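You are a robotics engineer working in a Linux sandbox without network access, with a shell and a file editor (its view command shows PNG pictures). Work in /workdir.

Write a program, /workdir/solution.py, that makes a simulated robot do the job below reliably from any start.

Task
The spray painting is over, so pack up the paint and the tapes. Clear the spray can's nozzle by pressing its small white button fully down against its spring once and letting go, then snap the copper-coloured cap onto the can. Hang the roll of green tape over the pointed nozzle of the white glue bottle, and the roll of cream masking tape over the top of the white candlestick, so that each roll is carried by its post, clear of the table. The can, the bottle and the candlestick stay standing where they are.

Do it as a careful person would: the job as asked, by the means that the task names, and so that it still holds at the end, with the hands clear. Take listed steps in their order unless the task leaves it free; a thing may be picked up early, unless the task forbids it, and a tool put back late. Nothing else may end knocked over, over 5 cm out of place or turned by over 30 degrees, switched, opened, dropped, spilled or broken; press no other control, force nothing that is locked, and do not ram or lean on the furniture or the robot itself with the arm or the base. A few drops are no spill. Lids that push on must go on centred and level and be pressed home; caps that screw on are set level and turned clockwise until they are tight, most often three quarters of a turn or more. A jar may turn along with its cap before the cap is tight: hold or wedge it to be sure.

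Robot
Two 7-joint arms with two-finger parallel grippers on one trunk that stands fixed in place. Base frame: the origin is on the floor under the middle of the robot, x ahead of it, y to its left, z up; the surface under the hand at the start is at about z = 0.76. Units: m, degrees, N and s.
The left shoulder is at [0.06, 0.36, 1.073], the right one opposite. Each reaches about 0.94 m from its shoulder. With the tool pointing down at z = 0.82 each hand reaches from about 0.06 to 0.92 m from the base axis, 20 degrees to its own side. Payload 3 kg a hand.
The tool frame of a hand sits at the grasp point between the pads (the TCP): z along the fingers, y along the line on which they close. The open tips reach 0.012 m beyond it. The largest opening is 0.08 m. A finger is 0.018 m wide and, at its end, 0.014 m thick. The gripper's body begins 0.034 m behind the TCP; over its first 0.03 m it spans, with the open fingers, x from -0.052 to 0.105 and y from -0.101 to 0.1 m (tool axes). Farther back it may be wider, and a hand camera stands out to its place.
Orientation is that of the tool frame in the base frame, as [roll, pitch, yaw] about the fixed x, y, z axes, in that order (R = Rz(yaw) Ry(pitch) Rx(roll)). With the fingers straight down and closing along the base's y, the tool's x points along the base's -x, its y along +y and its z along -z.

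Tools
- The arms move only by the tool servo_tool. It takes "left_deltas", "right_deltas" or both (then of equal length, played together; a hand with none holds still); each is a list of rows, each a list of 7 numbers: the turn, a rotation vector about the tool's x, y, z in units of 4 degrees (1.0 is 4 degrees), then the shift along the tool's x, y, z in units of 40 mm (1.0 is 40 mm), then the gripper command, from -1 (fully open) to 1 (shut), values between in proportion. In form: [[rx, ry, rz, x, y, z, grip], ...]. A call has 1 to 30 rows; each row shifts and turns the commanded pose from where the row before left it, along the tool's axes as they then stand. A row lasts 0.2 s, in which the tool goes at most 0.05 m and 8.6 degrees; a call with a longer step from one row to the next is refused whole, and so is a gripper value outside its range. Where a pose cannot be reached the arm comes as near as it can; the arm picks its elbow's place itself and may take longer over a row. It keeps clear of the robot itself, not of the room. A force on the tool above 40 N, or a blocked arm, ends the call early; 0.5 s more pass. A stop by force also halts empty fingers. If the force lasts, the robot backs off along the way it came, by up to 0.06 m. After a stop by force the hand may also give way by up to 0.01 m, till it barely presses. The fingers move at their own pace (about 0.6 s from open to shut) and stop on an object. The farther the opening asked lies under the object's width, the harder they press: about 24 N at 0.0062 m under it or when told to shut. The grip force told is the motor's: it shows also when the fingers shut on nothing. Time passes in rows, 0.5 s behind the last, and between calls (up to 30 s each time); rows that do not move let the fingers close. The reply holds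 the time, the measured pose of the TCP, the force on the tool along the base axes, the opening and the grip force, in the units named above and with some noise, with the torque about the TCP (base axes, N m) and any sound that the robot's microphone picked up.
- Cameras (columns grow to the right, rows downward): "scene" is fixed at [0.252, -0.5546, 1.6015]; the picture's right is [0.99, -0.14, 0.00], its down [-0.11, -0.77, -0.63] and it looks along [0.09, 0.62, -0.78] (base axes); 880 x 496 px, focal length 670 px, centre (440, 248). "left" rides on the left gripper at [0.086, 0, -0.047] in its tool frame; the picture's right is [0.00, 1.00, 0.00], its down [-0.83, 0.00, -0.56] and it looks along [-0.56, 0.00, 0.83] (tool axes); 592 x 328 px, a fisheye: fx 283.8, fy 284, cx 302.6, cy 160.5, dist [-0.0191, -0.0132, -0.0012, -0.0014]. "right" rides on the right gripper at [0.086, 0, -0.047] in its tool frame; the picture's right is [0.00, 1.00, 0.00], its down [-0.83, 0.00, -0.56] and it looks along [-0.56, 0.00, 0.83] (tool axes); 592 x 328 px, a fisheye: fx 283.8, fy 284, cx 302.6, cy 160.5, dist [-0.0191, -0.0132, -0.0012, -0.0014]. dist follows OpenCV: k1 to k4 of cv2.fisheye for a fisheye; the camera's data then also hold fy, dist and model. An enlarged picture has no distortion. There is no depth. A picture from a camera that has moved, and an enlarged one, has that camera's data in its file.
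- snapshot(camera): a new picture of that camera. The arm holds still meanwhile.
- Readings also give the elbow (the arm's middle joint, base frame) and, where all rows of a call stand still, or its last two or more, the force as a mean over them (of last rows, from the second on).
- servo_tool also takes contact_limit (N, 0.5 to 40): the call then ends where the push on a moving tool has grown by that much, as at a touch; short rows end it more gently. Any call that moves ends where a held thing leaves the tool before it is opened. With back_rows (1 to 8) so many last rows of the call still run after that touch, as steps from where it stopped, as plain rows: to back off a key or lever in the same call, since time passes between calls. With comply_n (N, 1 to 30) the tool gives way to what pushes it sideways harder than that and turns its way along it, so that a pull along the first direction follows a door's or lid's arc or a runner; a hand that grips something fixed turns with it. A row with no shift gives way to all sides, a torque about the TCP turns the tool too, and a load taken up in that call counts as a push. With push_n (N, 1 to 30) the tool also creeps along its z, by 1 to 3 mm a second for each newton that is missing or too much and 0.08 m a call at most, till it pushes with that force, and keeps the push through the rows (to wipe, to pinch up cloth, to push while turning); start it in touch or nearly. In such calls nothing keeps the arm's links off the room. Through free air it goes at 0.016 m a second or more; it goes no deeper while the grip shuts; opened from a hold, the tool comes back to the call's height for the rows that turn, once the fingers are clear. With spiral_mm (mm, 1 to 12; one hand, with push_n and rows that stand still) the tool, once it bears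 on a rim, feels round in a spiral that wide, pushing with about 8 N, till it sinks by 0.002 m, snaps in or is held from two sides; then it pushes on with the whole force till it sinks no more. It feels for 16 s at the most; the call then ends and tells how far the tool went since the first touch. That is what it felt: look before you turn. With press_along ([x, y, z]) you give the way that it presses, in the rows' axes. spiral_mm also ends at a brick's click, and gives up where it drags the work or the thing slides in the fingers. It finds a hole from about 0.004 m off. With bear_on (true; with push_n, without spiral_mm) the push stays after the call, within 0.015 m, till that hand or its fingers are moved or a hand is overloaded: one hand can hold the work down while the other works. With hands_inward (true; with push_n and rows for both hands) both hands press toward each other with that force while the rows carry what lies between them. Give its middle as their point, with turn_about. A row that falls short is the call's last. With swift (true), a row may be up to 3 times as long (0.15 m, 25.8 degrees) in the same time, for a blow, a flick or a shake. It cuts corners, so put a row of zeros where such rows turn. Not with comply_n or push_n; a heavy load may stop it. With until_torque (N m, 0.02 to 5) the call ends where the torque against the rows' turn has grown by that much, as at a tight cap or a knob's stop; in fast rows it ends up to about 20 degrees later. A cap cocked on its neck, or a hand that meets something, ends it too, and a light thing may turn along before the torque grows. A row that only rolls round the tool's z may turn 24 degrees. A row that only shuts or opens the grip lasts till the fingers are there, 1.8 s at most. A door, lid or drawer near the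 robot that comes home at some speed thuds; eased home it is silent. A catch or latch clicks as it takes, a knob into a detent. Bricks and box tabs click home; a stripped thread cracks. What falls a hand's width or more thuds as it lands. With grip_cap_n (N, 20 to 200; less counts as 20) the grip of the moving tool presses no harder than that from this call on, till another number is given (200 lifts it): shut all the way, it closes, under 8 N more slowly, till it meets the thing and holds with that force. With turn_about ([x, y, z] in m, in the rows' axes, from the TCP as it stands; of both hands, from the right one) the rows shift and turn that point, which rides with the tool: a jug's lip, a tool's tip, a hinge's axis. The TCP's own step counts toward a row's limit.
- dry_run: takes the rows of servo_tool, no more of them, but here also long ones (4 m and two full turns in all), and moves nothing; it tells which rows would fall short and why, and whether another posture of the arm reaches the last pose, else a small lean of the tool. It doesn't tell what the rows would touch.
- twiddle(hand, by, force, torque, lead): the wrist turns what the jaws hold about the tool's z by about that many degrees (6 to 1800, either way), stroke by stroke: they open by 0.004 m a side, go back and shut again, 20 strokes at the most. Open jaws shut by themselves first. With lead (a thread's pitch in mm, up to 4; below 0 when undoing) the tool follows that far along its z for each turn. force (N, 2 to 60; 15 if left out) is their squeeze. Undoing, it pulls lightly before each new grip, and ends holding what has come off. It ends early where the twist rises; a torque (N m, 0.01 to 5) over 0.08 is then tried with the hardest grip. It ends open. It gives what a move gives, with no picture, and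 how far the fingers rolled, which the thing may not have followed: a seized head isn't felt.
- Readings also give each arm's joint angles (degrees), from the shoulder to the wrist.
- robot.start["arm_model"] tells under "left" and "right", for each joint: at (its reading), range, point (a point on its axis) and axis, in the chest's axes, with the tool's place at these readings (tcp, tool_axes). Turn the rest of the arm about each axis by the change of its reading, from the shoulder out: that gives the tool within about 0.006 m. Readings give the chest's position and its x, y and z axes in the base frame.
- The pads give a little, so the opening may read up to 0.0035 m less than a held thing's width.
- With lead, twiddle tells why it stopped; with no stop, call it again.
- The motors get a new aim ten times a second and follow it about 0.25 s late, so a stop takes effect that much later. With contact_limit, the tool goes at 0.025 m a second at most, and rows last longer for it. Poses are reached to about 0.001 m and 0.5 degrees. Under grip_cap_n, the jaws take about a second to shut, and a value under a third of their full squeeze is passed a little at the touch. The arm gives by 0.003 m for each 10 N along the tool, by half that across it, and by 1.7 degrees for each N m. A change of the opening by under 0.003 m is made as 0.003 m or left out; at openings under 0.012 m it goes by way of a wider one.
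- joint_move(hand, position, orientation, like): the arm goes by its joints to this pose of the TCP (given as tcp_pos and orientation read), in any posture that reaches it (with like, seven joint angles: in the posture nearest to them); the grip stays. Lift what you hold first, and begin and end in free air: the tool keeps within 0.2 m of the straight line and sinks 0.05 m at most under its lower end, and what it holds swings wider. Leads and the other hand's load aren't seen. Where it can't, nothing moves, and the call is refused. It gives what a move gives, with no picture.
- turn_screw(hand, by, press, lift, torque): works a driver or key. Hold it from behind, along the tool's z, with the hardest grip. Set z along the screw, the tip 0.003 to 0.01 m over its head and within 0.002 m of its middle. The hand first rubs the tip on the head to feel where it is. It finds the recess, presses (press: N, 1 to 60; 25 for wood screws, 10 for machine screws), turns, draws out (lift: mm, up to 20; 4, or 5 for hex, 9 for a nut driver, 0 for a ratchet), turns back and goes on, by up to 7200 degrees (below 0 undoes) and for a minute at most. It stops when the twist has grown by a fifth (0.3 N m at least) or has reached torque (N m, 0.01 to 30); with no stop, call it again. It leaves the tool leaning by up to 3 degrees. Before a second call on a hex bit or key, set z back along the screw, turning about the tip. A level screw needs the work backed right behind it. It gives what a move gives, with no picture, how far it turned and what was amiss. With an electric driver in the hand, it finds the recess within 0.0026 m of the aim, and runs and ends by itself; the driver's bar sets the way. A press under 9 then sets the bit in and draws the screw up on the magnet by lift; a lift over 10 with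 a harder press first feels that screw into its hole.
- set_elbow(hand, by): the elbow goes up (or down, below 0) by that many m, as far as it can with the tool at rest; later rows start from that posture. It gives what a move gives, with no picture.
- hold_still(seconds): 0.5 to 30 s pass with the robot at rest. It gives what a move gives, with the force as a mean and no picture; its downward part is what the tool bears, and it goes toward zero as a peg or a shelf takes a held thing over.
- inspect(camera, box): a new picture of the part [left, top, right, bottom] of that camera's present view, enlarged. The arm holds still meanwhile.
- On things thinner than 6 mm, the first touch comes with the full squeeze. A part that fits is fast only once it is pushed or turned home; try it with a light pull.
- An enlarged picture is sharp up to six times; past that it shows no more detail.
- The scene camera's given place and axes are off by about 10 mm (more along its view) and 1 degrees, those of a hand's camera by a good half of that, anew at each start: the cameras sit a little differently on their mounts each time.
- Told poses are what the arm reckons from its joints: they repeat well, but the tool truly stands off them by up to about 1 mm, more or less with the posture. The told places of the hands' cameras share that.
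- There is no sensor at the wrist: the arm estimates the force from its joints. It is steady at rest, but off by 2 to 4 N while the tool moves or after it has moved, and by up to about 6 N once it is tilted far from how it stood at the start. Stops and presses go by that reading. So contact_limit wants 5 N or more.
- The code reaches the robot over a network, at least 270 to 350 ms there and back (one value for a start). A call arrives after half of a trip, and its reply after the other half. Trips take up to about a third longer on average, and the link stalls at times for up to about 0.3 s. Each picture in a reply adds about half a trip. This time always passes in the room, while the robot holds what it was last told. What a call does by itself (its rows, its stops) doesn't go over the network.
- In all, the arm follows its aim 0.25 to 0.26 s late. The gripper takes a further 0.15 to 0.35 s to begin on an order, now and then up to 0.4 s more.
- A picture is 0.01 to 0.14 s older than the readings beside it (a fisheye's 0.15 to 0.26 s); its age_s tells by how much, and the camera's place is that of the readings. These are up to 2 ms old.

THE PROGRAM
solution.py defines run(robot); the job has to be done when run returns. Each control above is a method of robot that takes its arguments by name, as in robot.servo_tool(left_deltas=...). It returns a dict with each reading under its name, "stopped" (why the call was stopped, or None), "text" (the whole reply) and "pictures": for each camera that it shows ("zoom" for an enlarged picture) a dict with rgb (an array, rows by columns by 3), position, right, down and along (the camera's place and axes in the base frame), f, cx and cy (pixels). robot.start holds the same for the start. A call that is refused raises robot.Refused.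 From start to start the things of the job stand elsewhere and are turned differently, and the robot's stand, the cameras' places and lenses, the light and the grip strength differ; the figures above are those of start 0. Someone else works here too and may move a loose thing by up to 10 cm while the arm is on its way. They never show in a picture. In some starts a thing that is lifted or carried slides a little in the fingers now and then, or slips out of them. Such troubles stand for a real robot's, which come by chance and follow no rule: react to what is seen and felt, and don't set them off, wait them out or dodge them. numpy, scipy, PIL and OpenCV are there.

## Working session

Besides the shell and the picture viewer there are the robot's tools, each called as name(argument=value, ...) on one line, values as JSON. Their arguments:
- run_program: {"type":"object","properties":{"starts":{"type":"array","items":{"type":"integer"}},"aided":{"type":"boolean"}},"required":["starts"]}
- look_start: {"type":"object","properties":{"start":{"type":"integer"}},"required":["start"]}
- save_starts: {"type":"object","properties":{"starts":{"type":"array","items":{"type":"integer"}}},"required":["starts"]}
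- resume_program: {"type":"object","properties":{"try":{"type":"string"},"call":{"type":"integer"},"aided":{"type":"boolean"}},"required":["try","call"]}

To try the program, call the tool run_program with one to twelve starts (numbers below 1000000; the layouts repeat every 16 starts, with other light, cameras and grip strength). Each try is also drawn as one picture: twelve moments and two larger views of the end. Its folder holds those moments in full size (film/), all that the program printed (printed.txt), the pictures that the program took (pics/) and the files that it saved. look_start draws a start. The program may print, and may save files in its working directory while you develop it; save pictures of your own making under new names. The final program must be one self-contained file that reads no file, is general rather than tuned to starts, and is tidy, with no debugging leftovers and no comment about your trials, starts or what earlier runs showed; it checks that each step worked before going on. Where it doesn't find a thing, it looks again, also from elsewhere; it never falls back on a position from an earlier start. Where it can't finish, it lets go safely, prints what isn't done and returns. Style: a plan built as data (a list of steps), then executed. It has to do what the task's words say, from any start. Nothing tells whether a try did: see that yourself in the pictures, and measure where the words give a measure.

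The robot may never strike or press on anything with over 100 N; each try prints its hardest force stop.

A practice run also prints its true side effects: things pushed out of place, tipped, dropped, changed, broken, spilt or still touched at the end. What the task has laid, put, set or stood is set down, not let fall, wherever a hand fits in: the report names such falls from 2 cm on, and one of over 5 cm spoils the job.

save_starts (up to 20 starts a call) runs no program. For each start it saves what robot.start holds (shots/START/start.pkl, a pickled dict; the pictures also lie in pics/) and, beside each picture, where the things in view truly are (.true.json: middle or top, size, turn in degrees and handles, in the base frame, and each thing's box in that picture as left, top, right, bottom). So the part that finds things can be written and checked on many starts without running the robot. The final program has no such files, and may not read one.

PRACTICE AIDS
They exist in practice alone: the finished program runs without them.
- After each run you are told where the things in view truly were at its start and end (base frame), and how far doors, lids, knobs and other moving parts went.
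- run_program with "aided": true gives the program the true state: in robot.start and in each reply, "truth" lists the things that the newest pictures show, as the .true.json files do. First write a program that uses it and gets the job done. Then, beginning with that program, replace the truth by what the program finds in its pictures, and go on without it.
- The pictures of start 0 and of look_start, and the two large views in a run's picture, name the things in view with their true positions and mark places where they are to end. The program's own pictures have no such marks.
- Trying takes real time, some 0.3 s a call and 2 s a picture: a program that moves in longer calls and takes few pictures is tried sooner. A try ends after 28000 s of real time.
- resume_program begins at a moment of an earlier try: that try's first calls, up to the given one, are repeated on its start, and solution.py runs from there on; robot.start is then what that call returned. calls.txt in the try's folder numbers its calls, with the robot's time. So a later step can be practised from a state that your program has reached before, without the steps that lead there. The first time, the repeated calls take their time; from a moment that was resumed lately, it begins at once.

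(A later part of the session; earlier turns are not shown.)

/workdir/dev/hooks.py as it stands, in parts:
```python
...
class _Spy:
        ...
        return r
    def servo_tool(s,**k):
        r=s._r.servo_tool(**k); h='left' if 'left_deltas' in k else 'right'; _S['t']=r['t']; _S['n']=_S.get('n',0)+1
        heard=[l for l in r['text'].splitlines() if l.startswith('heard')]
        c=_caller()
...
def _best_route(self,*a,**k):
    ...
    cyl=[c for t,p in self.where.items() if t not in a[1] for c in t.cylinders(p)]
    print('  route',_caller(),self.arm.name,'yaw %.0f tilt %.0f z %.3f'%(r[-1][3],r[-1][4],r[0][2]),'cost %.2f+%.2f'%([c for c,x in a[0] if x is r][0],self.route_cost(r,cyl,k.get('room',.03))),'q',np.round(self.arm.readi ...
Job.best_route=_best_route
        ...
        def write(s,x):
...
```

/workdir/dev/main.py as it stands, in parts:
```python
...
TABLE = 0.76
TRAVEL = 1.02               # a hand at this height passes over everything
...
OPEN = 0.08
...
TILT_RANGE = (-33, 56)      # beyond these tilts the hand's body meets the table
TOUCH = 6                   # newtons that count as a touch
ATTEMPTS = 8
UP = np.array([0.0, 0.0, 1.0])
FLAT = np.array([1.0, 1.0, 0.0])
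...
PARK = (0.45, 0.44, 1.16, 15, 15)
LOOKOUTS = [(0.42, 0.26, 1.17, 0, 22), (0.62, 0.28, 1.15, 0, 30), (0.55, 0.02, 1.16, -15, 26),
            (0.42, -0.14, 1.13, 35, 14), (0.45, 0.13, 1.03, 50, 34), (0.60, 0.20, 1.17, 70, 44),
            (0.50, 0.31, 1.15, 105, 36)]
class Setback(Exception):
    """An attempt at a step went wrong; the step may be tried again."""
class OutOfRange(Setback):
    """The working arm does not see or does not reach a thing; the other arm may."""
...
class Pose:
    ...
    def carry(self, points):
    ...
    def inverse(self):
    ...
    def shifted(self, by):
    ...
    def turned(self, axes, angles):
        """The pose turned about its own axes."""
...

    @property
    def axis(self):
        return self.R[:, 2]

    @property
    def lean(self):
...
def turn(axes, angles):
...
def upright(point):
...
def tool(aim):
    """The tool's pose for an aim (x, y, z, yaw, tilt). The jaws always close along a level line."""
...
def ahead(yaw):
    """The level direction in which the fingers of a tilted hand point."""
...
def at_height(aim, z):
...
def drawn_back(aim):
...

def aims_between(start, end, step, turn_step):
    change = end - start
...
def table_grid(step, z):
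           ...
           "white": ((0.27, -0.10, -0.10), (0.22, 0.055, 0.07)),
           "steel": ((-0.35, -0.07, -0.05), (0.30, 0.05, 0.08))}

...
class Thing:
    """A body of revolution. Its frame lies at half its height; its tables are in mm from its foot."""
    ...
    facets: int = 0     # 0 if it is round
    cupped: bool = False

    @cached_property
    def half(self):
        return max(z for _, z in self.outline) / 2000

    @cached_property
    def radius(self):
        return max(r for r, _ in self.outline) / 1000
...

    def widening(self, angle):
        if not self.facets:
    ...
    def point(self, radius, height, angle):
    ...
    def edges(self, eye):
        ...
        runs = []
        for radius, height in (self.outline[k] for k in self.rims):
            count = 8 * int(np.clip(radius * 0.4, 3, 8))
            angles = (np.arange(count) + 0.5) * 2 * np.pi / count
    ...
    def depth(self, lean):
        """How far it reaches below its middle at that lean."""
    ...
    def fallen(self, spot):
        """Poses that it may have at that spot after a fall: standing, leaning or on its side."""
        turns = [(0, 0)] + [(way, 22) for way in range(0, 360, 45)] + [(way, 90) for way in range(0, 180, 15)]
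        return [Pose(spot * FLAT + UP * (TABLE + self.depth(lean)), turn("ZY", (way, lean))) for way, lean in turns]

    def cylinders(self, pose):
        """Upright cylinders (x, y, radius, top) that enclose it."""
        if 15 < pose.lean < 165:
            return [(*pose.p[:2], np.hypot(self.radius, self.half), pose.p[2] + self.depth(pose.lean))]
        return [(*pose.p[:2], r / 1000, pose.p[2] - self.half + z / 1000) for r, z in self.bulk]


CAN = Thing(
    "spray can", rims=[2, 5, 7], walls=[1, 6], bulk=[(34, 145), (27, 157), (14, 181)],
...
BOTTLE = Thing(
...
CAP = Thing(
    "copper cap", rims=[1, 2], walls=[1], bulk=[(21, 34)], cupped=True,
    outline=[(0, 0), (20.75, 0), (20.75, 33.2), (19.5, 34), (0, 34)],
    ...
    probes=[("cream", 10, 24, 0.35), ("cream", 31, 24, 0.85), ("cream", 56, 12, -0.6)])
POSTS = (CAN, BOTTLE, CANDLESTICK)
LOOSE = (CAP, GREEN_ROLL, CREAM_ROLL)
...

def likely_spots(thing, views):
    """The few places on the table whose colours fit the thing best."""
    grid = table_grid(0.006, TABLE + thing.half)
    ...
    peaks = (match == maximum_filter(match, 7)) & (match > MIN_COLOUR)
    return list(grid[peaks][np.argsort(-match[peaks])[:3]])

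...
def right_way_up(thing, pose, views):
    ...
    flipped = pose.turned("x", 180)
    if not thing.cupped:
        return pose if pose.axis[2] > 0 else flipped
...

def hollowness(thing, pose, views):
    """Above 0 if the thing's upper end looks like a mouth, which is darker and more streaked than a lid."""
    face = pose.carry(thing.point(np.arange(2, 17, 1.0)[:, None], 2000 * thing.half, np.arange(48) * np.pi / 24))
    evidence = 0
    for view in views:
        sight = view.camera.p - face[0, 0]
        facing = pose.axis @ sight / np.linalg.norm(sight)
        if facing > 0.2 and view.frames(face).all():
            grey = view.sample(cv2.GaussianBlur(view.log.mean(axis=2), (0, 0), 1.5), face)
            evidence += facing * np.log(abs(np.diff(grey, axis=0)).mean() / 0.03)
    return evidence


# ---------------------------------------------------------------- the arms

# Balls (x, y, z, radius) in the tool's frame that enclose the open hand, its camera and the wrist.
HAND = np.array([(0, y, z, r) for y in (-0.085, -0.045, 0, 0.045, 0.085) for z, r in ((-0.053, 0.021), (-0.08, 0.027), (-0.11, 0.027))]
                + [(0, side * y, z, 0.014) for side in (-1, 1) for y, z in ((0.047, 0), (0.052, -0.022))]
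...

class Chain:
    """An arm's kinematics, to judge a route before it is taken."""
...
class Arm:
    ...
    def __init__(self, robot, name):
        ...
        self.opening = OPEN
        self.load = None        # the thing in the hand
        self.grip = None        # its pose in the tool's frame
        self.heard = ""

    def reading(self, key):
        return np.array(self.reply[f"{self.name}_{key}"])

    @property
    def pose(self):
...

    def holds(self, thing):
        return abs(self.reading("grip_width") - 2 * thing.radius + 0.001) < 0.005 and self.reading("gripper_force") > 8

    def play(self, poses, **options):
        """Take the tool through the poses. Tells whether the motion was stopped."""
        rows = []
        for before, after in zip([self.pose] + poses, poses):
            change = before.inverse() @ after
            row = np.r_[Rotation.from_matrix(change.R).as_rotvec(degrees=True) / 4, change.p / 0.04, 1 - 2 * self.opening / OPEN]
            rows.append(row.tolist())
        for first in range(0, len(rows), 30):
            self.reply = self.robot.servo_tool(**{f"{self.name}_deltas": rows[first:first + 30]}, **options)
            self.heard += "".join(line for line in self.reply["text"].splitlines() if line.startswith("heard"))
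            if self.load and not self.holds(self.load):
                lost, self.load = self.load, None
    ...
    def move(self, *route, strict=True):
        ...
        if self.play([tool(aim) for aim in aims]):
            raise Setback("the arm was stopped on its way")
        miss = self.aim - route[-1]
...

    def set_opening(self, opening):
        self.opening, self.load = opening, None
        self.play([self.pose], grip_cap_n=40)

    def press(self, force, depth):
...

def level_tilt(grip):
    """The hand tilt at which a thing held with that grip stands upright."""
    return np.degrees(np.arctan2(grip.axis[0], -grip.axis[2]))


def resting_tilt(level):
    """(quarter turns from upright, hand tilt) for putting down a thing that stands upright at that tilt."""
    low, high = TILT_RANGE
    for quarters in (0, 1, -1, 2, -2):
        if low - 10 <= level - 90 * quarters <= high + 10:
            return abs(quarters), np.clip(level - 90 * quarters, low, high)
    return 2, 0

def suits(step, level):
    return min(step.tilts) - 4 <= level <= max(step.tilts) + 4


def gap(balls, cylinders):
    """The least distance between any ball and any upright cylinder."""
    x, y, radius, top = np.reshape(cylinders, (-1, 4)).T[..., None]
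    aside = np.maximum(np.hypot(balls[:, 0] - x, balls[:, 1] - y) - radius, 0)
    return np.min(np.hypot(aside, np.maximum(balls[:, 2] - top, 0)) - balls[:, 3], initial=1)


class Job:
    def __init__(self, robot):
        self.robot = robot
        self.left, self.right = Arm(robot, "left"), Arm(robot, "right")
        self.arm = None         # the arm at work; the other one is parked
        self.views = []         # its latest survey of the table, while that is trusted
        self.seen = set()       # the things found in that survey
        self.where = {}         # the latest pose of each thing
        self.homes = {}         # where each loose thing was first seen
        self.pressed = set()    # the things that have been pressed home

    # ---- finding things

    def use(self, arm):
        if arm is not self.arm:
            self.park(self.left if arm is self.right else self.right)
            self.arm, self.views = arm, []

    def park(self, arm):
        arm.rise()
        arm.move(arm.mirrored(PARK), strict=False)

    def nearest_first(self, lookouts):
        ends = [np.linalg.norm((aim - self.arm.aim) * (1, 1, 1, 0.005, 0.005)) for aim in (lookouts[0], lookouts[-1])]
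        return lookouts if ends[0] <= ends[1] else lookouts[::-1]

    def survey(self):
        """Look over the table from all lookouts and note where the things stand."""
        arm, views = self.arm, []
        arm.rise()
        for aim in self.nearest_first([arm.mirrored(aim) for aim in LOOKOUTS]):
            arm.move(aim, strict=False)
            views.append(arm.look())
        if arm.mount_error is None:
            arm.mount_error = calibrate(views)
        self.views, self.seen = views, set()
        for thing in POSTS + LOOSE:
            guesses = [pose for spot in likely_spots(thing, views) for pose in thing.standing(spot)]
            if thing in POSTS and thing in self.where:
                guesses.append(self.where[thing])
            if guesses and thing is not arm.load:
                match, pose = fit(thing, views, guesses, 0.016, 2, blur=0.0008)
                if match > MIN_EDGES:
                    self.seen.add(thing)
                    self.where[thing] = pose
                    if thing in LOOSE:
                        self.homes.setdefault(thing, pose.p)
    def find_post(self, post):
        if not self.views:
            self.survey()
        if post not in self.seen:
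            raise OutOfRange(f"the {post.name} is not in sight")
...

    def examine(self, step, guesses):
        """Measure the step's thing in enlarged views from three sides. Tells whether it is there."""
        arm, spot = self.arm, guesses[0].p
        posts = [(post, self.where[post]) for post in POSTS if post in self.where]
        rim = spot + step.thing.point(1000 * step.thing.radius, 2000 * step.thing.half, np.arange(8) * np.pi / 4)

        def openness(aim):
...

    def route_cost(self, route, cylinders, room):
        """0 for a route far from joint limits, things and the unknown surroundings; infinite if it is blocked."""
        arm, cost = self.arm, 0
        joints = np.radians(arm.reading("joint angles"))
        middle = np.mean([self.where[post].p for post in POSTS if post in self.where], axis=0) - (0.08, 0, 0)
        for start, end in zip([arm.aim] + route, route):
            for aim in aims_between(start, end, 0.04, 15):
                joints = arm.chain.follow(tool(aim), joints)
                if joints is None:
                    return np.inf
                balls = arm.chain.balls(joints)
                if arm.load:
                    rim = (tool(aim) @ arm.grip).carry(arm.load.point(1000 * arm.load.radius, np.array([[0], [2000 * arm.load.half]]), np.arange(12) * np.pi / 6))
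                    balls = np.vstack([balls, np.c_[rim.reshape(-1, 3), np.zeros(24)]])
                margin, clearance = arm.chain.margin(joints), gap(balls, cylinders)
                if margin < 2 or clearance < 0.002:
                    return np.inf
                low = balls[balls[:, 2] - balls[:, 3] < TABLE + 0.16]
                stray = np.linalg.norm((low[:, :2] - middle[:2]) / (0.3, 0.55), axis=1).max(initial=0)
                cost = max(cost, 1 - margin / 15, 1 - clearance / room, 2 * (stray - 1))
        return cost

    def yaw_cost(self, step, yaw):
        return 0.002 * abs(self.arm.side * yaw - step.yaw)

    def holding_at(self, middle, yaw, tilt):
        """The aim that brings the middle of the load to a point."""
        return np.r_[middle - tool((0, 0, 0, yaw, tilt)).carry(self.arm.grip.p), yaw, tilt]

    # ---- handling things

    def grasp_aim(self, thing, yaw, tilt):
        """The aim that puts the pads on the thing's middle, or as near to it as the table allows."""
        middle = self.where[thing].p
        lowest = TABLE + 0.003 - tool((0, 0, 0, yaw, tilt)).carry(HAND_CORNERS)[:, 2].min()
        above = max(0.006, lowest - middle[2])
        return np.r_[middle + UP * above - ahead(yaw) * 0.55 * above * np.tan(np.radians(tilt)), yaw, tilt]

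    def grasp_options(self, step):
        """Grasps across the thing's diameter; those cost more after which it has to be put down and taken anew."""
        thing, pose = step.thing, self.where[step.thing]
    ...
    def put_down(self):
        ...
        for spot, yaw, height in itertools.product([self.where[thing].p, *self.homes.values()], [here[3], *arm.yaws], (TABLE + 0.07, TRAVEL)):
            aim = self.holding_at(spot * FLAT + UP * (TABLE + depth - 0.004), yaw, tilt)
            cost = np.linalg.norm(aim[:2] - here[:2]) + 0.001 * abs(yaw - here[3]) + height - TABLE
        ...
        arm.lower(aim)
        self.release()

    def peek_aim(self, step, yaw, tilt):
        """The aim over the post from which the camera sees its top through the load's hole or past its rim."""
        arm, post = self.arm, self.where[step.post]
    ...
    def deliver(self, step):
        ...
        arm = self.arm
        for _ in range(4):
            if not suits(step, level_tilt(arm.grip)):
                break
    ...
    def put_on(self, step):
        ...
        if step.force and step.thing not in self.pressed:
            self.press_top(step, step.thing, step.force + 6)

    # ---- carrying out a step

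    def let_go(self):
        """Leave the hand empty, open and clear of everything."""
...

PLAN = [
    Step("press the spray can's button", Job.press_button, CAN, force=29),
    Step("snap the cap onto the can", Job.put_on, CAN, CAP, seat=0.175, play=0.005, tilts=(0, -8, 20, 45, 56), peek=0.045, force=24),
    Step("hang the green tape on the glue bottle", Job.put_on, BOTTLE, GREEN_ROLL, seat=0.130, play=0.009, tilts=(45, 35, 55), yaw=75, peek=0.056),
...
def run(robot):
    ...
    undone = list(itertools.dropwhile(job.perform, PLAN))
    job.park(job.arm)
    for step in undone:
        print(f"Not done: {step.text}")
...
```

View /workdir/dev/s.png

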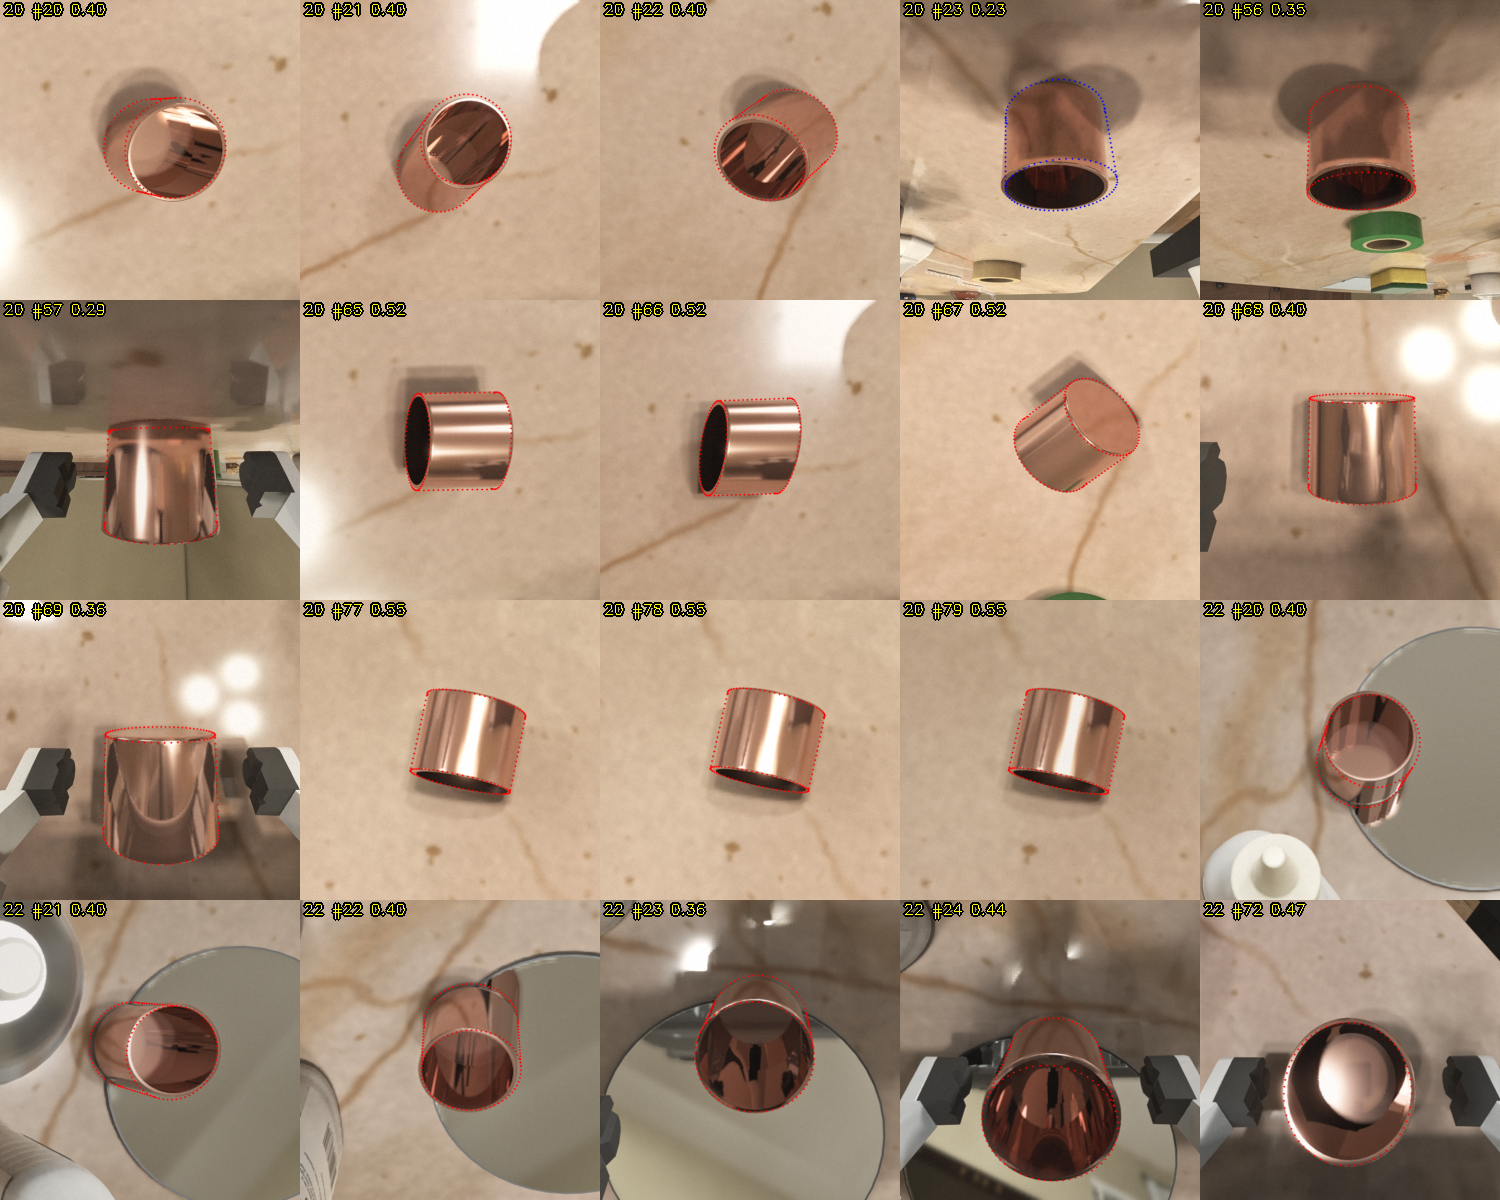

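```bash
cd /workdir; grep "masking" runs/010_start21/dbg.txt | grep -v survey | cut -c1-170 | tail -16; python3 - <<'E'
import sys,pickle,re,glob
sys.path.insert(0,'dev')
from see import *
np.set_printoptions(precision=2,suppress=True,linewidth=200)
L=pickle.load(open('runs/010_start21/log.pkl','rb'))
print([t for t in L[-1]['truth'] if 'masking' in t['name']])
rows=[]
for d in sorted(glob.glob('runs/009_*')+glob.glob('runs/010_*')):
    for e in pickle.load(open(d+'/log.pkl','rb')):
        if 'find_loose/examine' not in e['tag']: continue
        f=[f for f in e['fits'] if f[0]=='copper cap']
        if not f or f[-1][3]<0.25: continue
        pose=M.Pose(f[-1][1],f[-1][2]); v=view(e)
        if pose.p[2]<0.77: continue
        for w in (pose,pose.turned('x',180)):
            face=w.carry(M.CAP.point(np.arange(2,17,1.0)[:,None],34,np.arange(48)*np.pi/24))
            s=v.camera.p-face[0,0]; facing=w.axis@s/np.linalg.norm(s)
            if facing>0.08 and v.frames(face).all():
                g=v.sample(cv2.GaussianBlur(v.log.mean(axis=2),(0,0),1.5),face)
                bg=np.median(v.log.mean(axis=2))
                rows.append((d[-2:],e['tag'].split()[0],round(w.lean),round(facing,2),round(float(np.log(abs(np.diff(g,axis=0)).mean()/0.03)),2),round(float(np.median(g)-bg),2),round(float(np.percentile(g,10)-bg),2),round(float(g.std()),2)))
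for r in sorted(rows,key=lambda r:(r[2]>45,r[4]>-0.1,r[0])): print(*r,end=' | ')
E
```

```text
  355 #70 put_on/find_loose masking tape: 0.67 at [331.3 150.3 771.3] lean 1 err [ 1.3  0.3 -0.7] tilt 0 (1.2s)
  377 #73 find_loose/examine masking tape: 0.84 at [331.2 149.7 772.2] lean 0 err [ 1.2 -0.3  0.2] tilt 0 (1.0s)
  385 #74 pick/glance masking tape: 0.85 at [331.2 150.  772.2] lean 0 err [1.2 0.  0.2] tilt 0 (0.1s)
  390 #75 pick/glance masking tape: 0.88 at [330.8 150.1 772.5] lean 0 err [0.8 0.1 0.5] tilt 0 (0.1s)
INJECT drop masking tape at [446. 116. 906.]
hang the masking tape on the candlestick: the masking tape is no longer in the fingers
  417 #82 put_on/find_loose masking tape: 0.68 at [376.6 136.3 771.5] lean 0 err [ 1.6  0.3 -0.5] tilt 180 (1.4s)
  432 #85 find_loose/examine masking tape: 0.81 at [376.6 135.8 771.9] lean 0 err [ 1.6 -0.2 -0.1] tilt 180 (1.1s)
  440 #86 pick/glance masking tape: 0.77 at [376.5 137.  771.9] lean 0 err [ 1.5  1.  -0.1] tilt 180 (0.1s)
  445 #87 pick/glance masking tape: 0.87 at [376.  136.6 772.8] lean 0 err [1.  0.6 0.8] tilt 180 (0.1s)
  451 #88 deliver/measure_grip masking tape: 0.87 at [472.   97.8 899.3] lean 0 err [1.  0.8 0.8] tilt 180 (0.4s)
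  474 #92 put_on/examine masking tape: 0.64 at [471.7  98.3 797.9] lean 1 err [ 1.7 -0.7 -0.1] tilt 179 (1.2s)
[{'name': 'masking tape', 'centre': [0.47, 0.099, 0.798], 'size': [0.072, 0.072, 0.024], 'yaw': 159.0, 'tilt': 179, 'foot_top_z': [0.785, 0.811]}]
16 8 0 0.87 -0.53 -0.38 -0.72 0.16 | 16 9 0 0.75 -1.87 0.42 0.34 0.04 | 16 10 0 0.9 -0.24 -0.6 -0.87 0.19 | 17 8 1 0.91 -1.21 -0.46 -0.47 0.01 | 17 45 1 0.77 -0.24 -0.61 -0.67 0.12 | 17 46 1 0.91 -1.3 -0.45 -0.46 0.01 | 18 8 1 0.91 -1.78 -0.39 -0.4 0.02 | 18 9 1 0.82 -1.8 0.49 0.42 0.04 | 18 10 1 0.86 -2.03 -0.49 -0.51 0.01 | 19 8 1 0.84 -1.41 -0.38 -0.5 0.06 | 19 9 1 0.93 -0.81 -0.23 -0.33 0.07 | 19 10 1 0.8 -2.11 0.46 0.45 0.01 | 20 8 1 0.9 -1.47 -0.44 -0.46 0.01 | 20 9 1 0.81 -0.93 -0.47 -0.53 0.05 | 21 8 0 0.87 -0.82 -0.4 -0.72 0.16 | 21 9 0 0.76 -1.99 0.43 0.35 0.04 | 21 10 0 0.89 -0.38 -0.61 -0.9 0.2 | 21 20 2 0.86 -0.24 -0.39 -0.73 0.16 | 21 21 2 0.75 -0.3 0.35 -0.07 0.3 | 21 22 2 0.91 -1.94 -0.46 -0.48 0.02 | 22 8 1 0.82 -1.6 -0.34 -0.36 0.02 | 22 9 1 0.94 -1.34 -0.45 -0.47 0.04 | 23 18 1 0.82 -0.5 -0.75 -0.94 0.2 | 23 19 1 0.96 -1.19 -0.36 -0.37 0.05 | 23 20 1 0.82 -1.57 -0.48 -0.5 0.02 | 23 30 1 0.82 -0.3 -0.85 -0.94 0.18 | 23 31 1 0.95 -1.42 -0.35 -0.36 0.03 | 23 32 1 0.82 -1.37 -0.49 -0.52 0.03 | 17 9 1 0.78 -0.06 -0.63 -0.67 0.15 | 17 10 1 0.87 0.03 -0.51 -0.76 0.16 | 17 20 7 0.88 1.27 -0.86 -1.08 0.34 | 17 21 7 0.73 0.47 -0.98 -1.23 0.19 | 17 22 7 0.86 0.95 -0.79 -1.06 0.21 | 17 44 1 0.86 0.03 -0.51 -0.77 0.16 | 20 10 1 0.87 0.0 -0.34 -0.84 0.23 | 20 20 4 0.95 0.93 -0.57 -1.03 0.42 | 20 21 4 0.85 0.63 -0.93 -1.12 0.16 | 20 22 4 0.81 1.51 -0.88 -1.35 0.34 | 20 31 5 0.95 0.83 -0.62 -1.02 0.36 | 20 32 5 0.92 0.69 -0.89 -1.08 0.2 | 20 33 5 0.77 1.59 -0.89 -1.39 0.36 | 20 42 5 0.94 0.93 -0.58 -1.04 0.42 | 20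 43 5 0.83 0.66 -0.94 -1.11 0.15 | 20 44 5 0.83 1.49 -0.87 -1.35 0.34 | 20 53 5 0.95 0.8 -0.64 -1.02 0.36 | 20 54 5 0.91 0.7 -0.88 -1.08 0.2 | 20 55 5 0.77 1.61 -0.9 -1.43 0.37 | 22 10 1 0.82 0.54 -0.88 -0.99 0.34 | 22 20 6 0.94 0.33 -0.4 -0.89 0.3 | 22 21 6 0.84 0.75 -0.62 -0.97 0.36 | 22 22 6 0.78 1.18 -0.77 -1.17 0.24 | 22 32 8 0.82 0.61 -0.85 -1.21 0.27 | 22 33 8 0.93 0.32 -0.42 -0.89 0.3 | 22 34 8 0.76 1.21 -0.78 -1.16 0.24 | 22 44 7 0.81 0.76 -0.86 -1.23 0.27 | 22 45 7 0.92 0.33 -0.47 -0.91 0.31 | 22 46 7 0.78 1.17 -0.77 -1.15 0.24 | 22 56 3 0.89 0.37 -0.64 -0.92 0.27 | 22 57 3 0.85 1.15 -0.66 -1.03 0.28 | 22 58 3 0.78 0.67 -0.93 -1.22 0.2 | 22 68 3 0.8 0.48 -0.94 -1.16 0.14 | 22 69 3 0.94 1.0 -0.69 -0.86 0.4 | 22 70 3 0.83 0.56 -0.98 -1.24 0.17 | 17 33 93 0.29 -0.15 -1.79 -1.85 0.05 | 17 34 87 0.41 -1.4 -0.3 -0.32 0.02 | 20 65 92 0.24 -0.27 -1.85 -1.93 0.06 | 20 66 92 0.28 -0.18 -1.85 -1.93 0.06 | 20 67 88 0.58 -1.3 -0.34 -0.41 0.03 | 17 32 93 0.39 0.11 -1.97 -2.03 0.11 | 20 77 90 0.13 0.25 -1.32 -1.59 0.21 | 20 78 90 0.13 0.17 -1.33 -1.59 0.2 | 20 79 90 0.13 0.24 -1.35 -1.6 0.2 | 
```

```bash
cd /workdir; grep -h "MOVED" runs/00[2-8]_*/dbg.txt | cut -c1-200; grep -c "no longer where" runs/009_*/dbg.txt runs/010_*/dbg.txt; python3 - <<'E'
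import pickle,glob,numpy as np
for d in sorted(glob.glob('runs/00[789]_*')+glob.glob('runs/010_*')):
    L=pickle.load(open(d+'/log.pkl','rb')); last={}
    for i,e in enumerate(L):
        for t in e['truth']:
            if t['name'] in('spray can cap','insulating tape','masking tape'): continue
            if t['name'] in ('copper spray can','glue bottle','white candlestick'):
                c=np.array(t['centre'])
                if t['name'] in last and np.linalg.norm(c-last[t['name']])>0.004: print(d,i,e['tag'],t['name'],last[t['name']],c)
                last[t['name']]=c
E
```

```text
MOVED pre insulating tape [ 0.375 -0.23   0.779] [ 0.34  -0.283  0.779]
runs/009_start16/dbg.txt:0
runs/009_start18/dbg.txt:0
runs/010_start17/dbg.txt:0
runs/010_start19/dbg.txt:0
runs/010_start20/dbg.txt:3
runs/010_start21/dbg.txt:0
runs/010_start22/dbg.txt:0
runs/010_start23/dbg.txt:0
```

```bash
cd /workdir; cp dev/main.py dev/main_v1.py; python3 - <<'E'
import re
s=open('dev/main.py').read()
def rep(a,b,n=1):
    global s
    assert s.count(a)>=1,(a,)
    if n==1: assert s.count(a)==1,(a,s.count(a))
    s=s.replace(a,b)
def block(start,end,new):
    global s
    i=s.index(start); j=s.index(end,i)
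    s=s[:i]+new+s[j:]
rep("ATTEMPTS = 8","ATTEMPTS = 10")
rep("    cupped: bool = False\n","    mouth: float = 0    # the radius of the opening in its foot, if it is a cup\n")
rep('''        for radius, height in (self.outline[k] for k in self.rims):
''','''        mouth = [(self.mouth, 0)] if self.mouth and eye[2] < -self.half else []
        for radius, height in [self.outline[k] for k in self.rims] + mouth:
''')
rep('''        turns = [(0, 0)] + [(way, 22) for way in range(0, 360, 45)] + [(way, 90) for way in range(0, 180, 15)]
        return [Pose(spot * FLAT + UP * (TABLE + self.depth(lean)), turn("ZY", (way, lean))) for way, lean in turns]
''','''        turns = [(0, 0)] + [(way, 22) for way in range(0, 360, 45)] + [(way, 90) for way in range(0, 180, 15)]
        if self.mouth:
            turns += [(way, lean + 180) for way, lean in turns]
        poses = [Pose(spot * FLAT, turn("ZY", angles)) for angles in turns]
        return [pose.shifted(UP * (TABLE + self.depth(pose.lean))) for pose in poses]

    def rim_points(self, count):
        """Points around its upper and its lower end, at its largest radius."""
        angles = np.arange(count) * 2 * np.pi / count
        return np.vstack([self.point(1000 * self.radius, height, angles) for height in (2000 * self.half, 0)])
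''')
rep("bulk=[(21, 34)], cupped=True,","bulk=[(21, 34)], mouth=19.2,")
rep('''           "steel": ((-0.35, -0.07, -0.05), (0.30, 0.05, 0.08))}''','''           "steel": ((-0.35, -0.07, -0.05), (0.30, 0.05, 0.08)),
           "table": ((0.00, 0.00, 0.00), (0.35, 0.07, 0.08))}''')
rep("thing.cupped","thing.mouth",0)
block("def hollowness","# ---------------------------------------------------------------- the arms",'''def hollowness(thing, pose, views):
    """Above 0 if the thing's upper end looks like a mouth, which is streaked or dark where a lid is smooth."""
    face = pose.carry(thing.point(np.arange(2, 17, 1.0)[:, None], 2000 * thing.half, np.arange(48) * np.pi / 24))
    evidence = 0
    for view in views:
        sight = view.camera.p - face[0, 0]
        facing = pose.axis @ sight / np.linalg.norm(sight)
        if facing > 0.1 and view.frames(face).all():
            grey = cv2.GaussianBlur(view.log.mean(axis=2), (0, 0), 1.5)
            shades = view.sample(grey, face)
            streaks = np.log(abs(np.diff(shades, axis=0)).mean() / 0.03)
            darkness = np.median(grey) - np.median(shades)
            evidence += facing * (streaks + 2 * max(darkness - 0.9, 0))
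    return evidence


''')
open('dev/main.py','w').write(s)
E
python3 - <<'E'
import sys,pickle,re,glob
sys.path.insert(0,'/workdir/dev')
import os; os.chdir('/workdir')
from see import *
np.set_printoptions(precision=1,suppress=True,linewidth=200)
for s,ids in ((20,[20,21,22]),(20,[65,66,67]),(22,[20,21,22]),(22,[68,69,70]),(17,[20,21,22]),(17,[32,33,34]),(20,[8,9,10])):
    L=pickle.load(open(f'runs/010_start{s}/log.pkl','rb'))
    V=[view(L[i]) for i in ids]; f=L[ids[-1]]['fits'][-1]; out=[]
    for r in (18.4,18.8,19.2,19.6):
        M.CAP.mouth=r
        m,p=M.fit(M.CAP,V,M.CAP.fallen(f[1]),0.012,5,(),0.0007)
        out.append('%.2f lean %.0f'%(m,p.lean))
    print(s,ids,'%.2f'%f[3],out,p.p*1000,'%.1f %.1f'%(M.hollowness(M.CAP,p,V),M.hollowness(M.CAP,p.turned('x',180),V)))
E
```

```text
20 [20, 21, 22] 0.40 ['0.41 lean 179', '0.48 lean 179', '0.44 lean 179', '0.40 lean 178'] [ 401.6 -102.2  776.1] 0.0 2.6
20 [65, 66, 67] 0.52 ['0.55 lean 89', '0.58 lean 89', '0.59 lean 88', '0.58 lean 88'] [ 403.1 -108.5  780.3] -0.7 0.9
22 [20, 21, 22] 0.40 ['0.39 lean 5', '0.43 lean 178', '0.39 lean 5', '0.41 lean 175'] [560.4   0.9 779. ] 0.0 1.8
22 [68, 69, 70] 0.44 ['0.43 lean 3', '0.43 lean 3', '0.43 lean 3', '0.43 lean 3'] [346.3  42.3 777.1] 2.0 0.0
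17 [20, 21, 22] 0.35 ['0.36 lean 179', '0.39 lean 179', '0.37 lean 179', '0.37 lean 179'] [337.3 -40.3 776.2] 0.0 2.4
17 [32, 33, 34] 0.53 ['0.51 lean 88', '0.54 lean 88', '0.56 lean 88', '0.56 lean 88'] [352.9  -6.1 780.4] -0.6 1.4
20 [8, 9, 10] 0.58 ['0.58 lean 1', '0.58 lean 1', '0.58 lean 1', '0.58 lean 1'] [398.   -9.8 776.6] -2.1 0.0
```

```bash
cd /workdir; python3 - <<'E'
s=open('dev/main.py').read()
def rep(a,b,n=1):
    global s
    assert s.count(a)>=1,(a,)
    if n==1: assert s.count(a)==1,(a,s.count(a))
    s=s.replace(a,b)
def block(start,end,new):
    global s
    i=s.index(start); j=s.index(end,i)
    s=s[:i]+new+s[j:]
rep("mouth=19.2","mouth=18.9")
# ---- things
rep('''POSTS = (CAN, BOTTLE, CANDLESTICK)''','''BARE_PATCH = Thing(
    "bare table", rims=[], walls=[], bulk=[], outline=[(0, 0), (120, 0)],
    probes=[("table", 15, 0, 0.3), ("table", 50, 0, 0.3), ("table", 85, 0, 0.25), ("table", 120, 0, 0.15)])
POSTS = (CAN, BOTTLE, CANDLESTICK)''')
rep('''def likely_spots(thing, views):
    """The few places on the table whose colours fit the thing best."""''','''def likely_spots(thing, views, count=3):
    """The places on the table whose colours fit the thing best."""''')
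rep("np.argsort(-match[peaks])[:3]","np.argsort(-match[peaks])[:count]")
rep('''def aims_between(''','''def aim_distance(aim, other):
    return np.linalg.norm((aim - other) * (1, 1, 1, 0.004, 0.004))


def aims_between(''')
# ---- arm
rep('''        self.load = None        # the thing in the hand
        self.grip = None        # its pose in the tool's frame
        self.heard = ""
''','''        self.load = None        # the thing in the hand
        self.grip = None        # its pose in the tool's frame
        self.squarely = False   # whether it is held across its diameter
        self.taken_at = None    # the aim at which it was taken
        self.bumps = []         # aims at which something stood in the way
        self.parked = False
        self.heard = ""
''')
block("    def holds(self, thing):","    def play(",'''    @property
    def holding(self):
        return self.reading("grip_width") > 0.012 and self.reading("gripper_force") > 8

''')
rep('''        rows = []
        for before, after in zip([self.pose] + poses, poses):
            change = before.inverse() @ after
            row = np.r_[Rotation.from_matrix(change.R).as_rotvec(degrees=True) / 4, change.p / 0.04, 1 - 2 * self.opening / OPEN]
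            rows.append(row.tolist())
''','''        rows, self.parked = [], False
        for before, after in zip([self.pose] + poses, poses):
            change = before.inverse() @ after
            rotation = Rotation.from_matrix(change.R).as_rotvec(degrees=True)
            rows.append(np.r_[rotation / 4, change.p / 0.04, 1 - 2 * self.opening / OPEN].tolist())
''')
rep("if self.load and not self.holds(self.load):","if self.load and not self.holding:")
rep('''            raise Setback("the arm was stopped on its way")''','''            self.bumps.append(self.aim)
            raise Setback("the arm was stopped on its way")''')
rep('''    def set_opening(self, opening):
        self.opening, self.load = opening, None
        self.play([self.pose], grip_cap_n=40)
''','''    def park(self):
        """Go aside, and unwind the joints to the posture that the arm started in."""
        if self.parked:
            return
        aim = self.mirrored(PARK)
        self.rise()
        self.move(aim, strict=False)
        self.reply = self.robot.joint_move(
            hand=self.name, position=aim[:3].tolist(), like=list(self.robot.start[f"{self.name}_joint angles"]),
            orientation=Rotation.from_matrix(tool(aim).R).as_euler("xyz", degrees=True).tolist())
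        self.parked = aim_distance(self.aim, aim) < 0.03
        if not self.parked:
            raise Setback(f"the {self.name} arm did not get out of the way")

    def set_opening(self, opening):
        self.opening, self.load = opening, None
        self.play([self.pose], grip_cap_n=40)

    def close_on(self, thing, pose):
        """Take hold of a thing that has that pose."""
        self.set_opening(0)
        if not self.holding:
            raise Setback(f"the fingers did not get hold of the {thing.name}")
        grip = min((self.pose.inverse() @ way for way in thing.ways(pose)),
                   key=lambda grip: abs(level_tilt(grip) - np.mean(TILT_RANGE)))
        self.load, self.grip, self.taken_at = thing, Pose(grip.p * (1, 0, 1), grip.R), self.aim
        self.squarely = is_square(grip) and abs(self.reading("grip_width") + 0.001 - 2 * thing.radius) < 0.005

    def holding_at(self, middle, yaw, tilt):
        """The aim that brings the middle of the load to a point."""
        return np.r_[middle - tool((0, 0, 0, yaw, tilt)).carry(self.grip.p), yaw, tilt]
''')
rep('''    def rim_points(self, count):''','''    def ways(self, pose):
        """The poses that look the same as the given one."""
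        return [pose] if self.mouth else [pose, pose.turned("x", 180)]

    def rim_points(self, count):''')
rep('''    def widening(self, angle):''','''    @cached_property
    def opening(self):
        """The opening of the fingers with which they come to it and leave it."""
        return min(OPEN, 2 * self.radius + 0.026)

    def widening(self, angle):''')
block("def level_tilt(grip):","def gap(",'''def suits(step, level):
    return min(step.tilts) - 4 <= level <= max(step.tilts) + 4


def resting_tilt(level):
    """(quarter turns from upright, hand tilt) for putting down a thing that stands upright at that tilt."""
    low, high = TILT_RANGE
    quarters = 0 if low - 25 < level < high + 25 else round((level - np.mean(TILT_RANGE)) / 90)
    return quarters, np.clip(level - 90 * quarters, low, high)


def grasp_aim(middle, yaw, tilt):
    """The aim that puts the pads on a thing's middle, or as near to it as the table allows."""
    lowest = TABLE + 0.003 - tool((0, 0, 0, yaw, tilt)).carry(HAND_CORNERS)[:, 2].min()
    above = max(0.006, lowest - middle[2])
    return np.r_[middle + UP * above - ahead(yaw) * 0.55 * above * np.tan(np.radians(tilt)), yaw, tilt]


''')
rep('''class Chain:''','''def level_tilt(grip):
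    """The hand tilt at which a thing held with that grip stands upright."""
    return np.degrees(np.arctan2(grip.axis[0], -grip.axis[2]))


def is_square(grip):
    """Whether the jaws close across the thing's diameter."""
    return abs(grip.axis[1]) < 0.2


class Chain:''')
block("class Job:","    def examine(",'''class Job:
    def __init__(self, robot):
        self.robot = robot
        self.left, self.right = Arm(robot, "left"), Arm(robot, "right")
        self.arm = self.right   # the arm at work; the other one is parked
        self.views = []         # its latest survey of the table, while that is trusted
        self.where = {}         # the latest pose of each thing
        self.pressed = set()    # the things that have been pressed home
        self.finished = set()   # the things whose steps are done

    # ---- finding things

    def use(self, arm):
        if arm is not self.arm:
            self.arm.park()
            self.arm, self.views = arm, []
        self.left.park()
        self.right.park()

    def nearest_first(self, aims):
        here = self.arm.aim
        return aims if aim_distance(aims[0], here) <= aim_distance(aims[-1], here) else aims[::-1]

    def survey(self):
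        """Look over the table from all lookouts and note where the things stand."""
        arm, views = self.arm, []
        arm.rise()
        for aim in self.nearest_first([arm.mirrored(aim) for aim in LOOKOUTS]):
            arm.move(aim, strict=False)
            views.append(arm.look())
        if arm.mount_error is None:
            arm.mount_error = calibrate(views)
        self.views = views
        for thing in POSTS + LOOSE:
            guesses = [pose for spot in likely_spots(thing, views) for pose in thing.standing(spot)]
            if thing in POSTS and thing in self.where:
                guesses.append(self.where[thing])
            if guesses and thing is not arm.load and thing not in self.finished:
                match, pose = fit(thing, views, guesses, 0.016, 2, blur=0.0008)
                if match > MIN_EDGES and (thing in POSTS or self.post_at(pose.p) is None):
                    self.where[thing] = pose

    def find_post(self, post):
        if not self.views:
            self.survey()
        if post not in self.where:
            raise OutOfRange(f"the {post.name} is not in sight")

    def posts(self):
        return [(post, self.where[post]) for post in POSTS if post in self.where]

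    def post_at(self, point):
        return next((post for post, pose in self.posts() if np.linalg.norm((point - pose.p) * FLAT) < 0.035), None)

    def seat(self, step, above=0.0):
        return self.where[step.post].p * FLAT + UP * (TABLE + step.seat + above)

    def perches(self, step):
        """Poses that the thing may have on its post, from its seat to the post's top."""
        rise = 2 * step.post.half + step.thing.half - step.seat
        return [upright(self.seat(step, above)) for above in np.arange(0, rise + 0.004, 0.006)]

    def can_lie(self, step, pose):
        """Whether the step's thing can have that pose: not inside the table, nor inside a post."""
        if self.post_at(pose.p) is None:
            return pose.p[2] - step.thing.depth(pose.lean) > TABLE - 0.008
        return pose.p[2] > TABLE + min(step.seat - 0.012, 0.06)

    def find_loose(self, step):
        """Find the step's thing wherever and however it lies, on the table or on its post."""
        thing = step.thing
        choices = [thing.fallen(spot) for spot in likely_spots(thing, self.views, 4) if self.post_at(spot) is None]
        perches = self.perches(step)
        if colour_match(thing, self.views, np.array([[pose.p for pose in perches]])).max() > MIN_COLOUR:
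            choices.append(perches)
        fits = [fit(thing, self.views, guesses, 0.02, 5, self.posts(), 0.0008) for guesses in choices]
        for match, pose in sorted(fits, key=lambda found: -found[0]):
            if match > 0.7 * MIN_EDGES and self.can_lie(step, pose) and self.examine(step, [pose] + thing.fallen(pose.p)):
                return
        raise OutOfRange(f"the {thing.name} is not in sight")

''')
rep('''        arm, spot = self.arm, guesses[0].p
        posts = [(post, self.where[post]) for post in POSTS if post in self.where]
        rim = spot + step.thing.point(1000 * step.thing.radius, 2000 * step.thing.half, np.arange(8) * np.pi / 4)
''','''        arm, spot, posts = self.arm, guesses[0].p, self.posts()
        rim = spot + step.thing.rim_points(8)[:8]
''')
rep('''        if match > MIN_EDGES:
            self.where[step.thing] = right_way_up(step.thing, pose, views)
        return match > MIN_EDGES
''','''        found = match > MIN_EDGES and self.can_lie(step, pose)
        if found:
            self.where[step.thing] = right_way_up(step.thing, pose, views)
        return found
''')
block("    def route_cost(","    def peek_aim(",'''    def route_cost(self, route, cylinders, room):
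        """0 for a route far from joint limits, things and the unknown surroundings; infinite if it is blocked."""
        arm, cost = self.arm, 0
        joints = np.radians(arm.reading("joint angles"))
        middle = np.mean([pose.p for _, pose in self.posts()], axis=0) - (0.08, 0, 0)
        rim = arm.grip.carry(arm.load.rim_points(12)) if arm.load else np.zeros((0, 3))
        for leg, (start, end) in enumerate(zip([arm.aim] + route, route)):
            for aim in aims_between(start, end, 0.04, 15):
                joints = arm.chain.follow(tool(aim), joints)
                if joints is None:
                    return np.inf
                if leg == 0 and arm.load:       # a load goes up the way that the hand came down
                    continue
                balls = np.vstack([arm.chain.balls(joints), np.c_[tool(aim).carry(rim), np.zeros(len(rim))]])
                margin, clearance = arm.chain.margin(joints), gap(balls, cylinders)
                if margin < 2 or clearance < 0.002 or any(aim_distance(aim, bump) < 0.04 for bump in arm.bumps):
                    return np.inf
                low = balls[balls[:, 2] - balls[:, 3] < TABLE + 0.16]
                stray = np.linalg.norm((low[:, :2] - middle[:2]) / (0.3, 0.55), axis=1).max(initial=0)
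                cost = max(cost, 1 - margin / 15, 1 - clearance / room, 2 * (stray - 1))
        return cost

    def yaw_cost(self, step, yaw):
        return 0.002 * abs(self.arm.side * yaw - step.yaw)

    # ---- handling things

    def grasp_options(self, step):
        """Grasps of the step's thing; those cost more after which it has to be put down and taken anew."""
        thing, pose = step.thing, self.where[step.thing]
        yaws = self.arm.yaws
        if 8 < pose.lean < 172:
            square = np.degrees(np.arctan2(pose.axis[1], pose.axis[0])) + np.arange(-360, 361, 180)
            yaws = np.r_[yaws, square[(square > yaws.min() - 15) & (square < yaws.max() + 15)]]
        for yaw, tilt, way in itertools.product(yaws, {*step.tilts, *TILT_RANGE, 0, 20, 40}, thing.ways(pose)):
            aim = grasp_aim(pose.p, yaw, tilt)
            grip = tool(aim).inverse() @ way
            if not is_square(grip):
                cost = 3 + abs(tilt - 15) / 100
            elif suits(step, level_tilt(grip)):
                cost = 2 * abs(grip.axis[1]) + abs(level_tilt(grip) - step.tilts[0]) / 100
            else:
                cost = 1.5 + 2 * abs(grip.axis[1]) + abs(tilt - 15) / 100
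            yield cost + self.yaw_cost(step, yaw), [at_height(aim, TRAVEL), aim]

    def pick(self, step):
        arm, thing = self.arm, step.thing
        over, aim = self.best_route(self.grasp_options(step), [thing])
        arm.set_opening(thing.opening)
        arm.move(over, at_height(aim, aim[2] + 0.065))
        if not self.glance(thing):
            raise Setback(f"the {thing.name} is no longer where it was seen")
        pose = self.where[thing]
        aim = grasp_aim(pose.p, *aim[3:])
        arm.move(at_height(aim, aim[2] + 0.04))
        if arm.lower(aim) and arm.aim[2] > aim[2] + 0.003:
            raise Setback(f"the fingers met something above the {thing.name}")
        if not self.glance(thing, 3, 0.006):
            raise Setback(f"the {thing.name} is not between the fingers")
        arm.close_on(thing, pose)

    def release(self):
        """Open the fingers. Returns the pose in which the load is left."""
        arm, thing = self.arm, self.arm.load
        self.where[thing] = arm.pose @ arm.grip
        arm.set_opening(thing.opening)
        return self.where[thing]

    def withdraw(self):
        self.arm.move(drawn_back(self.arm.aim), strict=False)
        self.arm.rise()

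    def set_on_table(self, aim):
        """Go over the aim, at which the load touches the table, and set it down there."""
        self.arm.move(at_height(aim, aim[2] + 0.02))
        self.arm.lower(at_height(aim, aim[2] - 0.005))
        return self.release()

    def put_down(self):
        """Set the load on a bare spot of the table, and turn it there by quarter turns until it stands upright."""
        arm, thing, here = self.arm, self.arm.load, self.arm.aim
        quarters, tilt = resting_tilt(level_tilt(arm.grip)) if arm.squarely else (0, arm.taken_at[4])
        swing = TILT_RANGE[::np.sign(quarters)] if quarters else ()

        def resting(spot, yaw, tilt):
            lean = (tool((0, 0, 0, yaw, tilt)) @ arm.grip).lean
            return arm.holding_at(spot * FLAT + UP * (TABLE + thing.depth(lean)), yaw, tilt)

        options = []
        spots = enumerate(likely_spots(BARE_PATCH, self.views, 12))
        for (rank, spot), yaw, height in itertools.product(spots, arm.yaws, (TABLE + 0.08, TRAVEL)):
            aim = resting(spot, yaw, tilt)
            low = [aim] + [grasp_aim(spot + UP * thing.half, yaw, swung) for swung in swing]
            route = [at_height(here, max(height, here[2])), at_height(aim, height), *low, drawn_back(low[-1])]
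            options.append((0.02 * rank + 0.5 * aim_distance(aim, here) + height - TABLE, route))
        lifted, over, aim, *_ = self.best_route(options, [thing], room=0.05)
        arm.move(lifted, over)
        pose = self.set_on_table(aim)
        for _ in range(abs(quarters)):
            arm.move(grasp_aim(pose.p, aim[3], swing[0]))
            arm.close_on(thing, pose)
            arm.move(at_height(arm.aim, arm.aim[2] + 0.02))
            pose = self.set_on_table(resting(pose.p, aim[3], swing[1]))
        self.withdraw()

    def put_back(self):
        """Set the load down where and as it was taken."""
        arm, aim = self.arm, self.arm.taken_at
        if np.linalg.norm(arm.aim[:2] - aim[:2]) > 0.01:
            arm.rise()
            arm.move(at_height(aim, TRAVEL))
        self.set_on_table(aim)
        self.withdraw()

''')
rep("self.holding_at(","arm.holding_at(",0)
rep('''        for _ in range(4):
            if not suits(step, level_tilt(arm.grip)):''','''        for _ in range(4):
            if not (arm.squarely and suits(step, level_tilt(arm.grip))):''')
rep('''                self.views = []
                self.find_post(step.post)
            elif''','''                self.survey()
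            elif''')
rep('''                self.release()
                return
''','''                self.release()
                self.withdraw()
                return
''')
rep('''            self.press_top(step, step.thing, step.force + 6)
''','''            self.press_top(step, step.thing, step.force + 6)
        self.finished.add(step.thing)
''')
block("    def let_go(self):","PLAN = [",'''    def attempt(self, what, action, *arguments):
        """Run an action. Returns the trouble that ended it, or None."""
        try:
            action(*arguments)
        except (Setback, self.robot.Refused) as trouble:
            print(f"{what}: {trouble}")
            return trouble

    def let_go(self):
        """Leave the hand empty, open and clear of everything."""
        for action in (self.put_down, self.put_back):
            if self.arm.load:
                self.attempt("setting down", action)
        self.attempt("opening the hand", self.arm.set_opening, OPEN)
        self.attempt("raising the hand", self.arm.rise)

    def perform(self, step):
        """Try the step until it is done. Tells whether it is."""
        on_the_left = step.post is not CAN and step.post in self.where and self.where[step.post].p[1] > 0
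        arm = self.left if on_the_left else self.right
        for _ in range(ATTEMPTS):
            trouble = self.attempt(step.text, self.use, arm) or self.attempt(step.text, step.action, self, step)
            if not trouble:
                return True
            self.let_go()
            self.views = []
            if isinstance(trouble, OutOfRange):
                arm = self.left if arm is self.right else self.right
        return False


''')
rep("tilts=(0, -8, 20, 45, 56)","tilts=(0, -8, 20)")
rep("    job.park(job.arm)\n",'    job.attempt("clearing the hands", job.arm.park)\n')
open('dev/main.py','w').write(s)
h=open('dev/hooks.py').read()
h=h.replace("    def servo_tool(s,**k):","""    def joint_move(s,**k):
        q0=s._q.get(k['hand']); r=s._r.joint_move(**k); print('   %.1f joint_move'%r['t'],k['hand'],np.round(q0 or 0),'->',np.round(r[k['hand']+'_joint angles']),r['stopped'] or ''); return r
    _q={}
    def servo_tool(s,**k):""").replace("        heard=[l","        s._q[h]=r[h+'_joint angles']\n        heard=[l")
h=h.replace("'q',np.round","'at',np.round(r[-1][:2]*1000),'q',np.round")
open('dev/hooks.py','w').write(h)
E
python3 - <<'E'
import sys,pickle,os
os.chdir('/workdir'); sys.path.insert(0,'dev')
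from see import *
import glob
ims=[]
for d in sorted(glob.glob('runs/009_*')+glob.glob('runs/010_*')):
    L=pickle.load(open(d+'/log.pkl','rb')); V=[view(e) for e in L[:7]]
    grid=M.table_grid(0.006,M.TABLE); m=M.colour_match(M.BARE_PATCH,V,grid)
    top=np.median([np.where(v.shows(grid)[...,None],v.sample(v.rgb,grid),np.nan) for v in V],axis=0) if 0 else np.nan_to_num(np.nanmedian([np.where(v.shows(grid)[...,None],v.sample(v.rgb,grid),np.nan) for v in V],axis=0)).astype(np.uint8)
    top=cv2.resize(top,None,fx=3,fy=3)
    for i,s in enumerate(M.likely_spots(M.BARE_PATCH,V,12)):
        r,c=(s[0]-0.14)/0.006,(s[1]+0.52)/0.006
        cv2.putText(top,'%d:%.0f'%(i,100*m[round(r),round(c)]),(int(c*3)-4,int(r*3)+4),0,0.4,(0,0,255),1)
    ims.append(top)
from PIL import Image
Image.fromarray(np.vstack([np.hstack(ims[i:i+3]) for i in (0,3)])).save('dev/s.png')
E
```

```text
<stdin>:9: RuntimeWarning: All-NaN slice encountered
```

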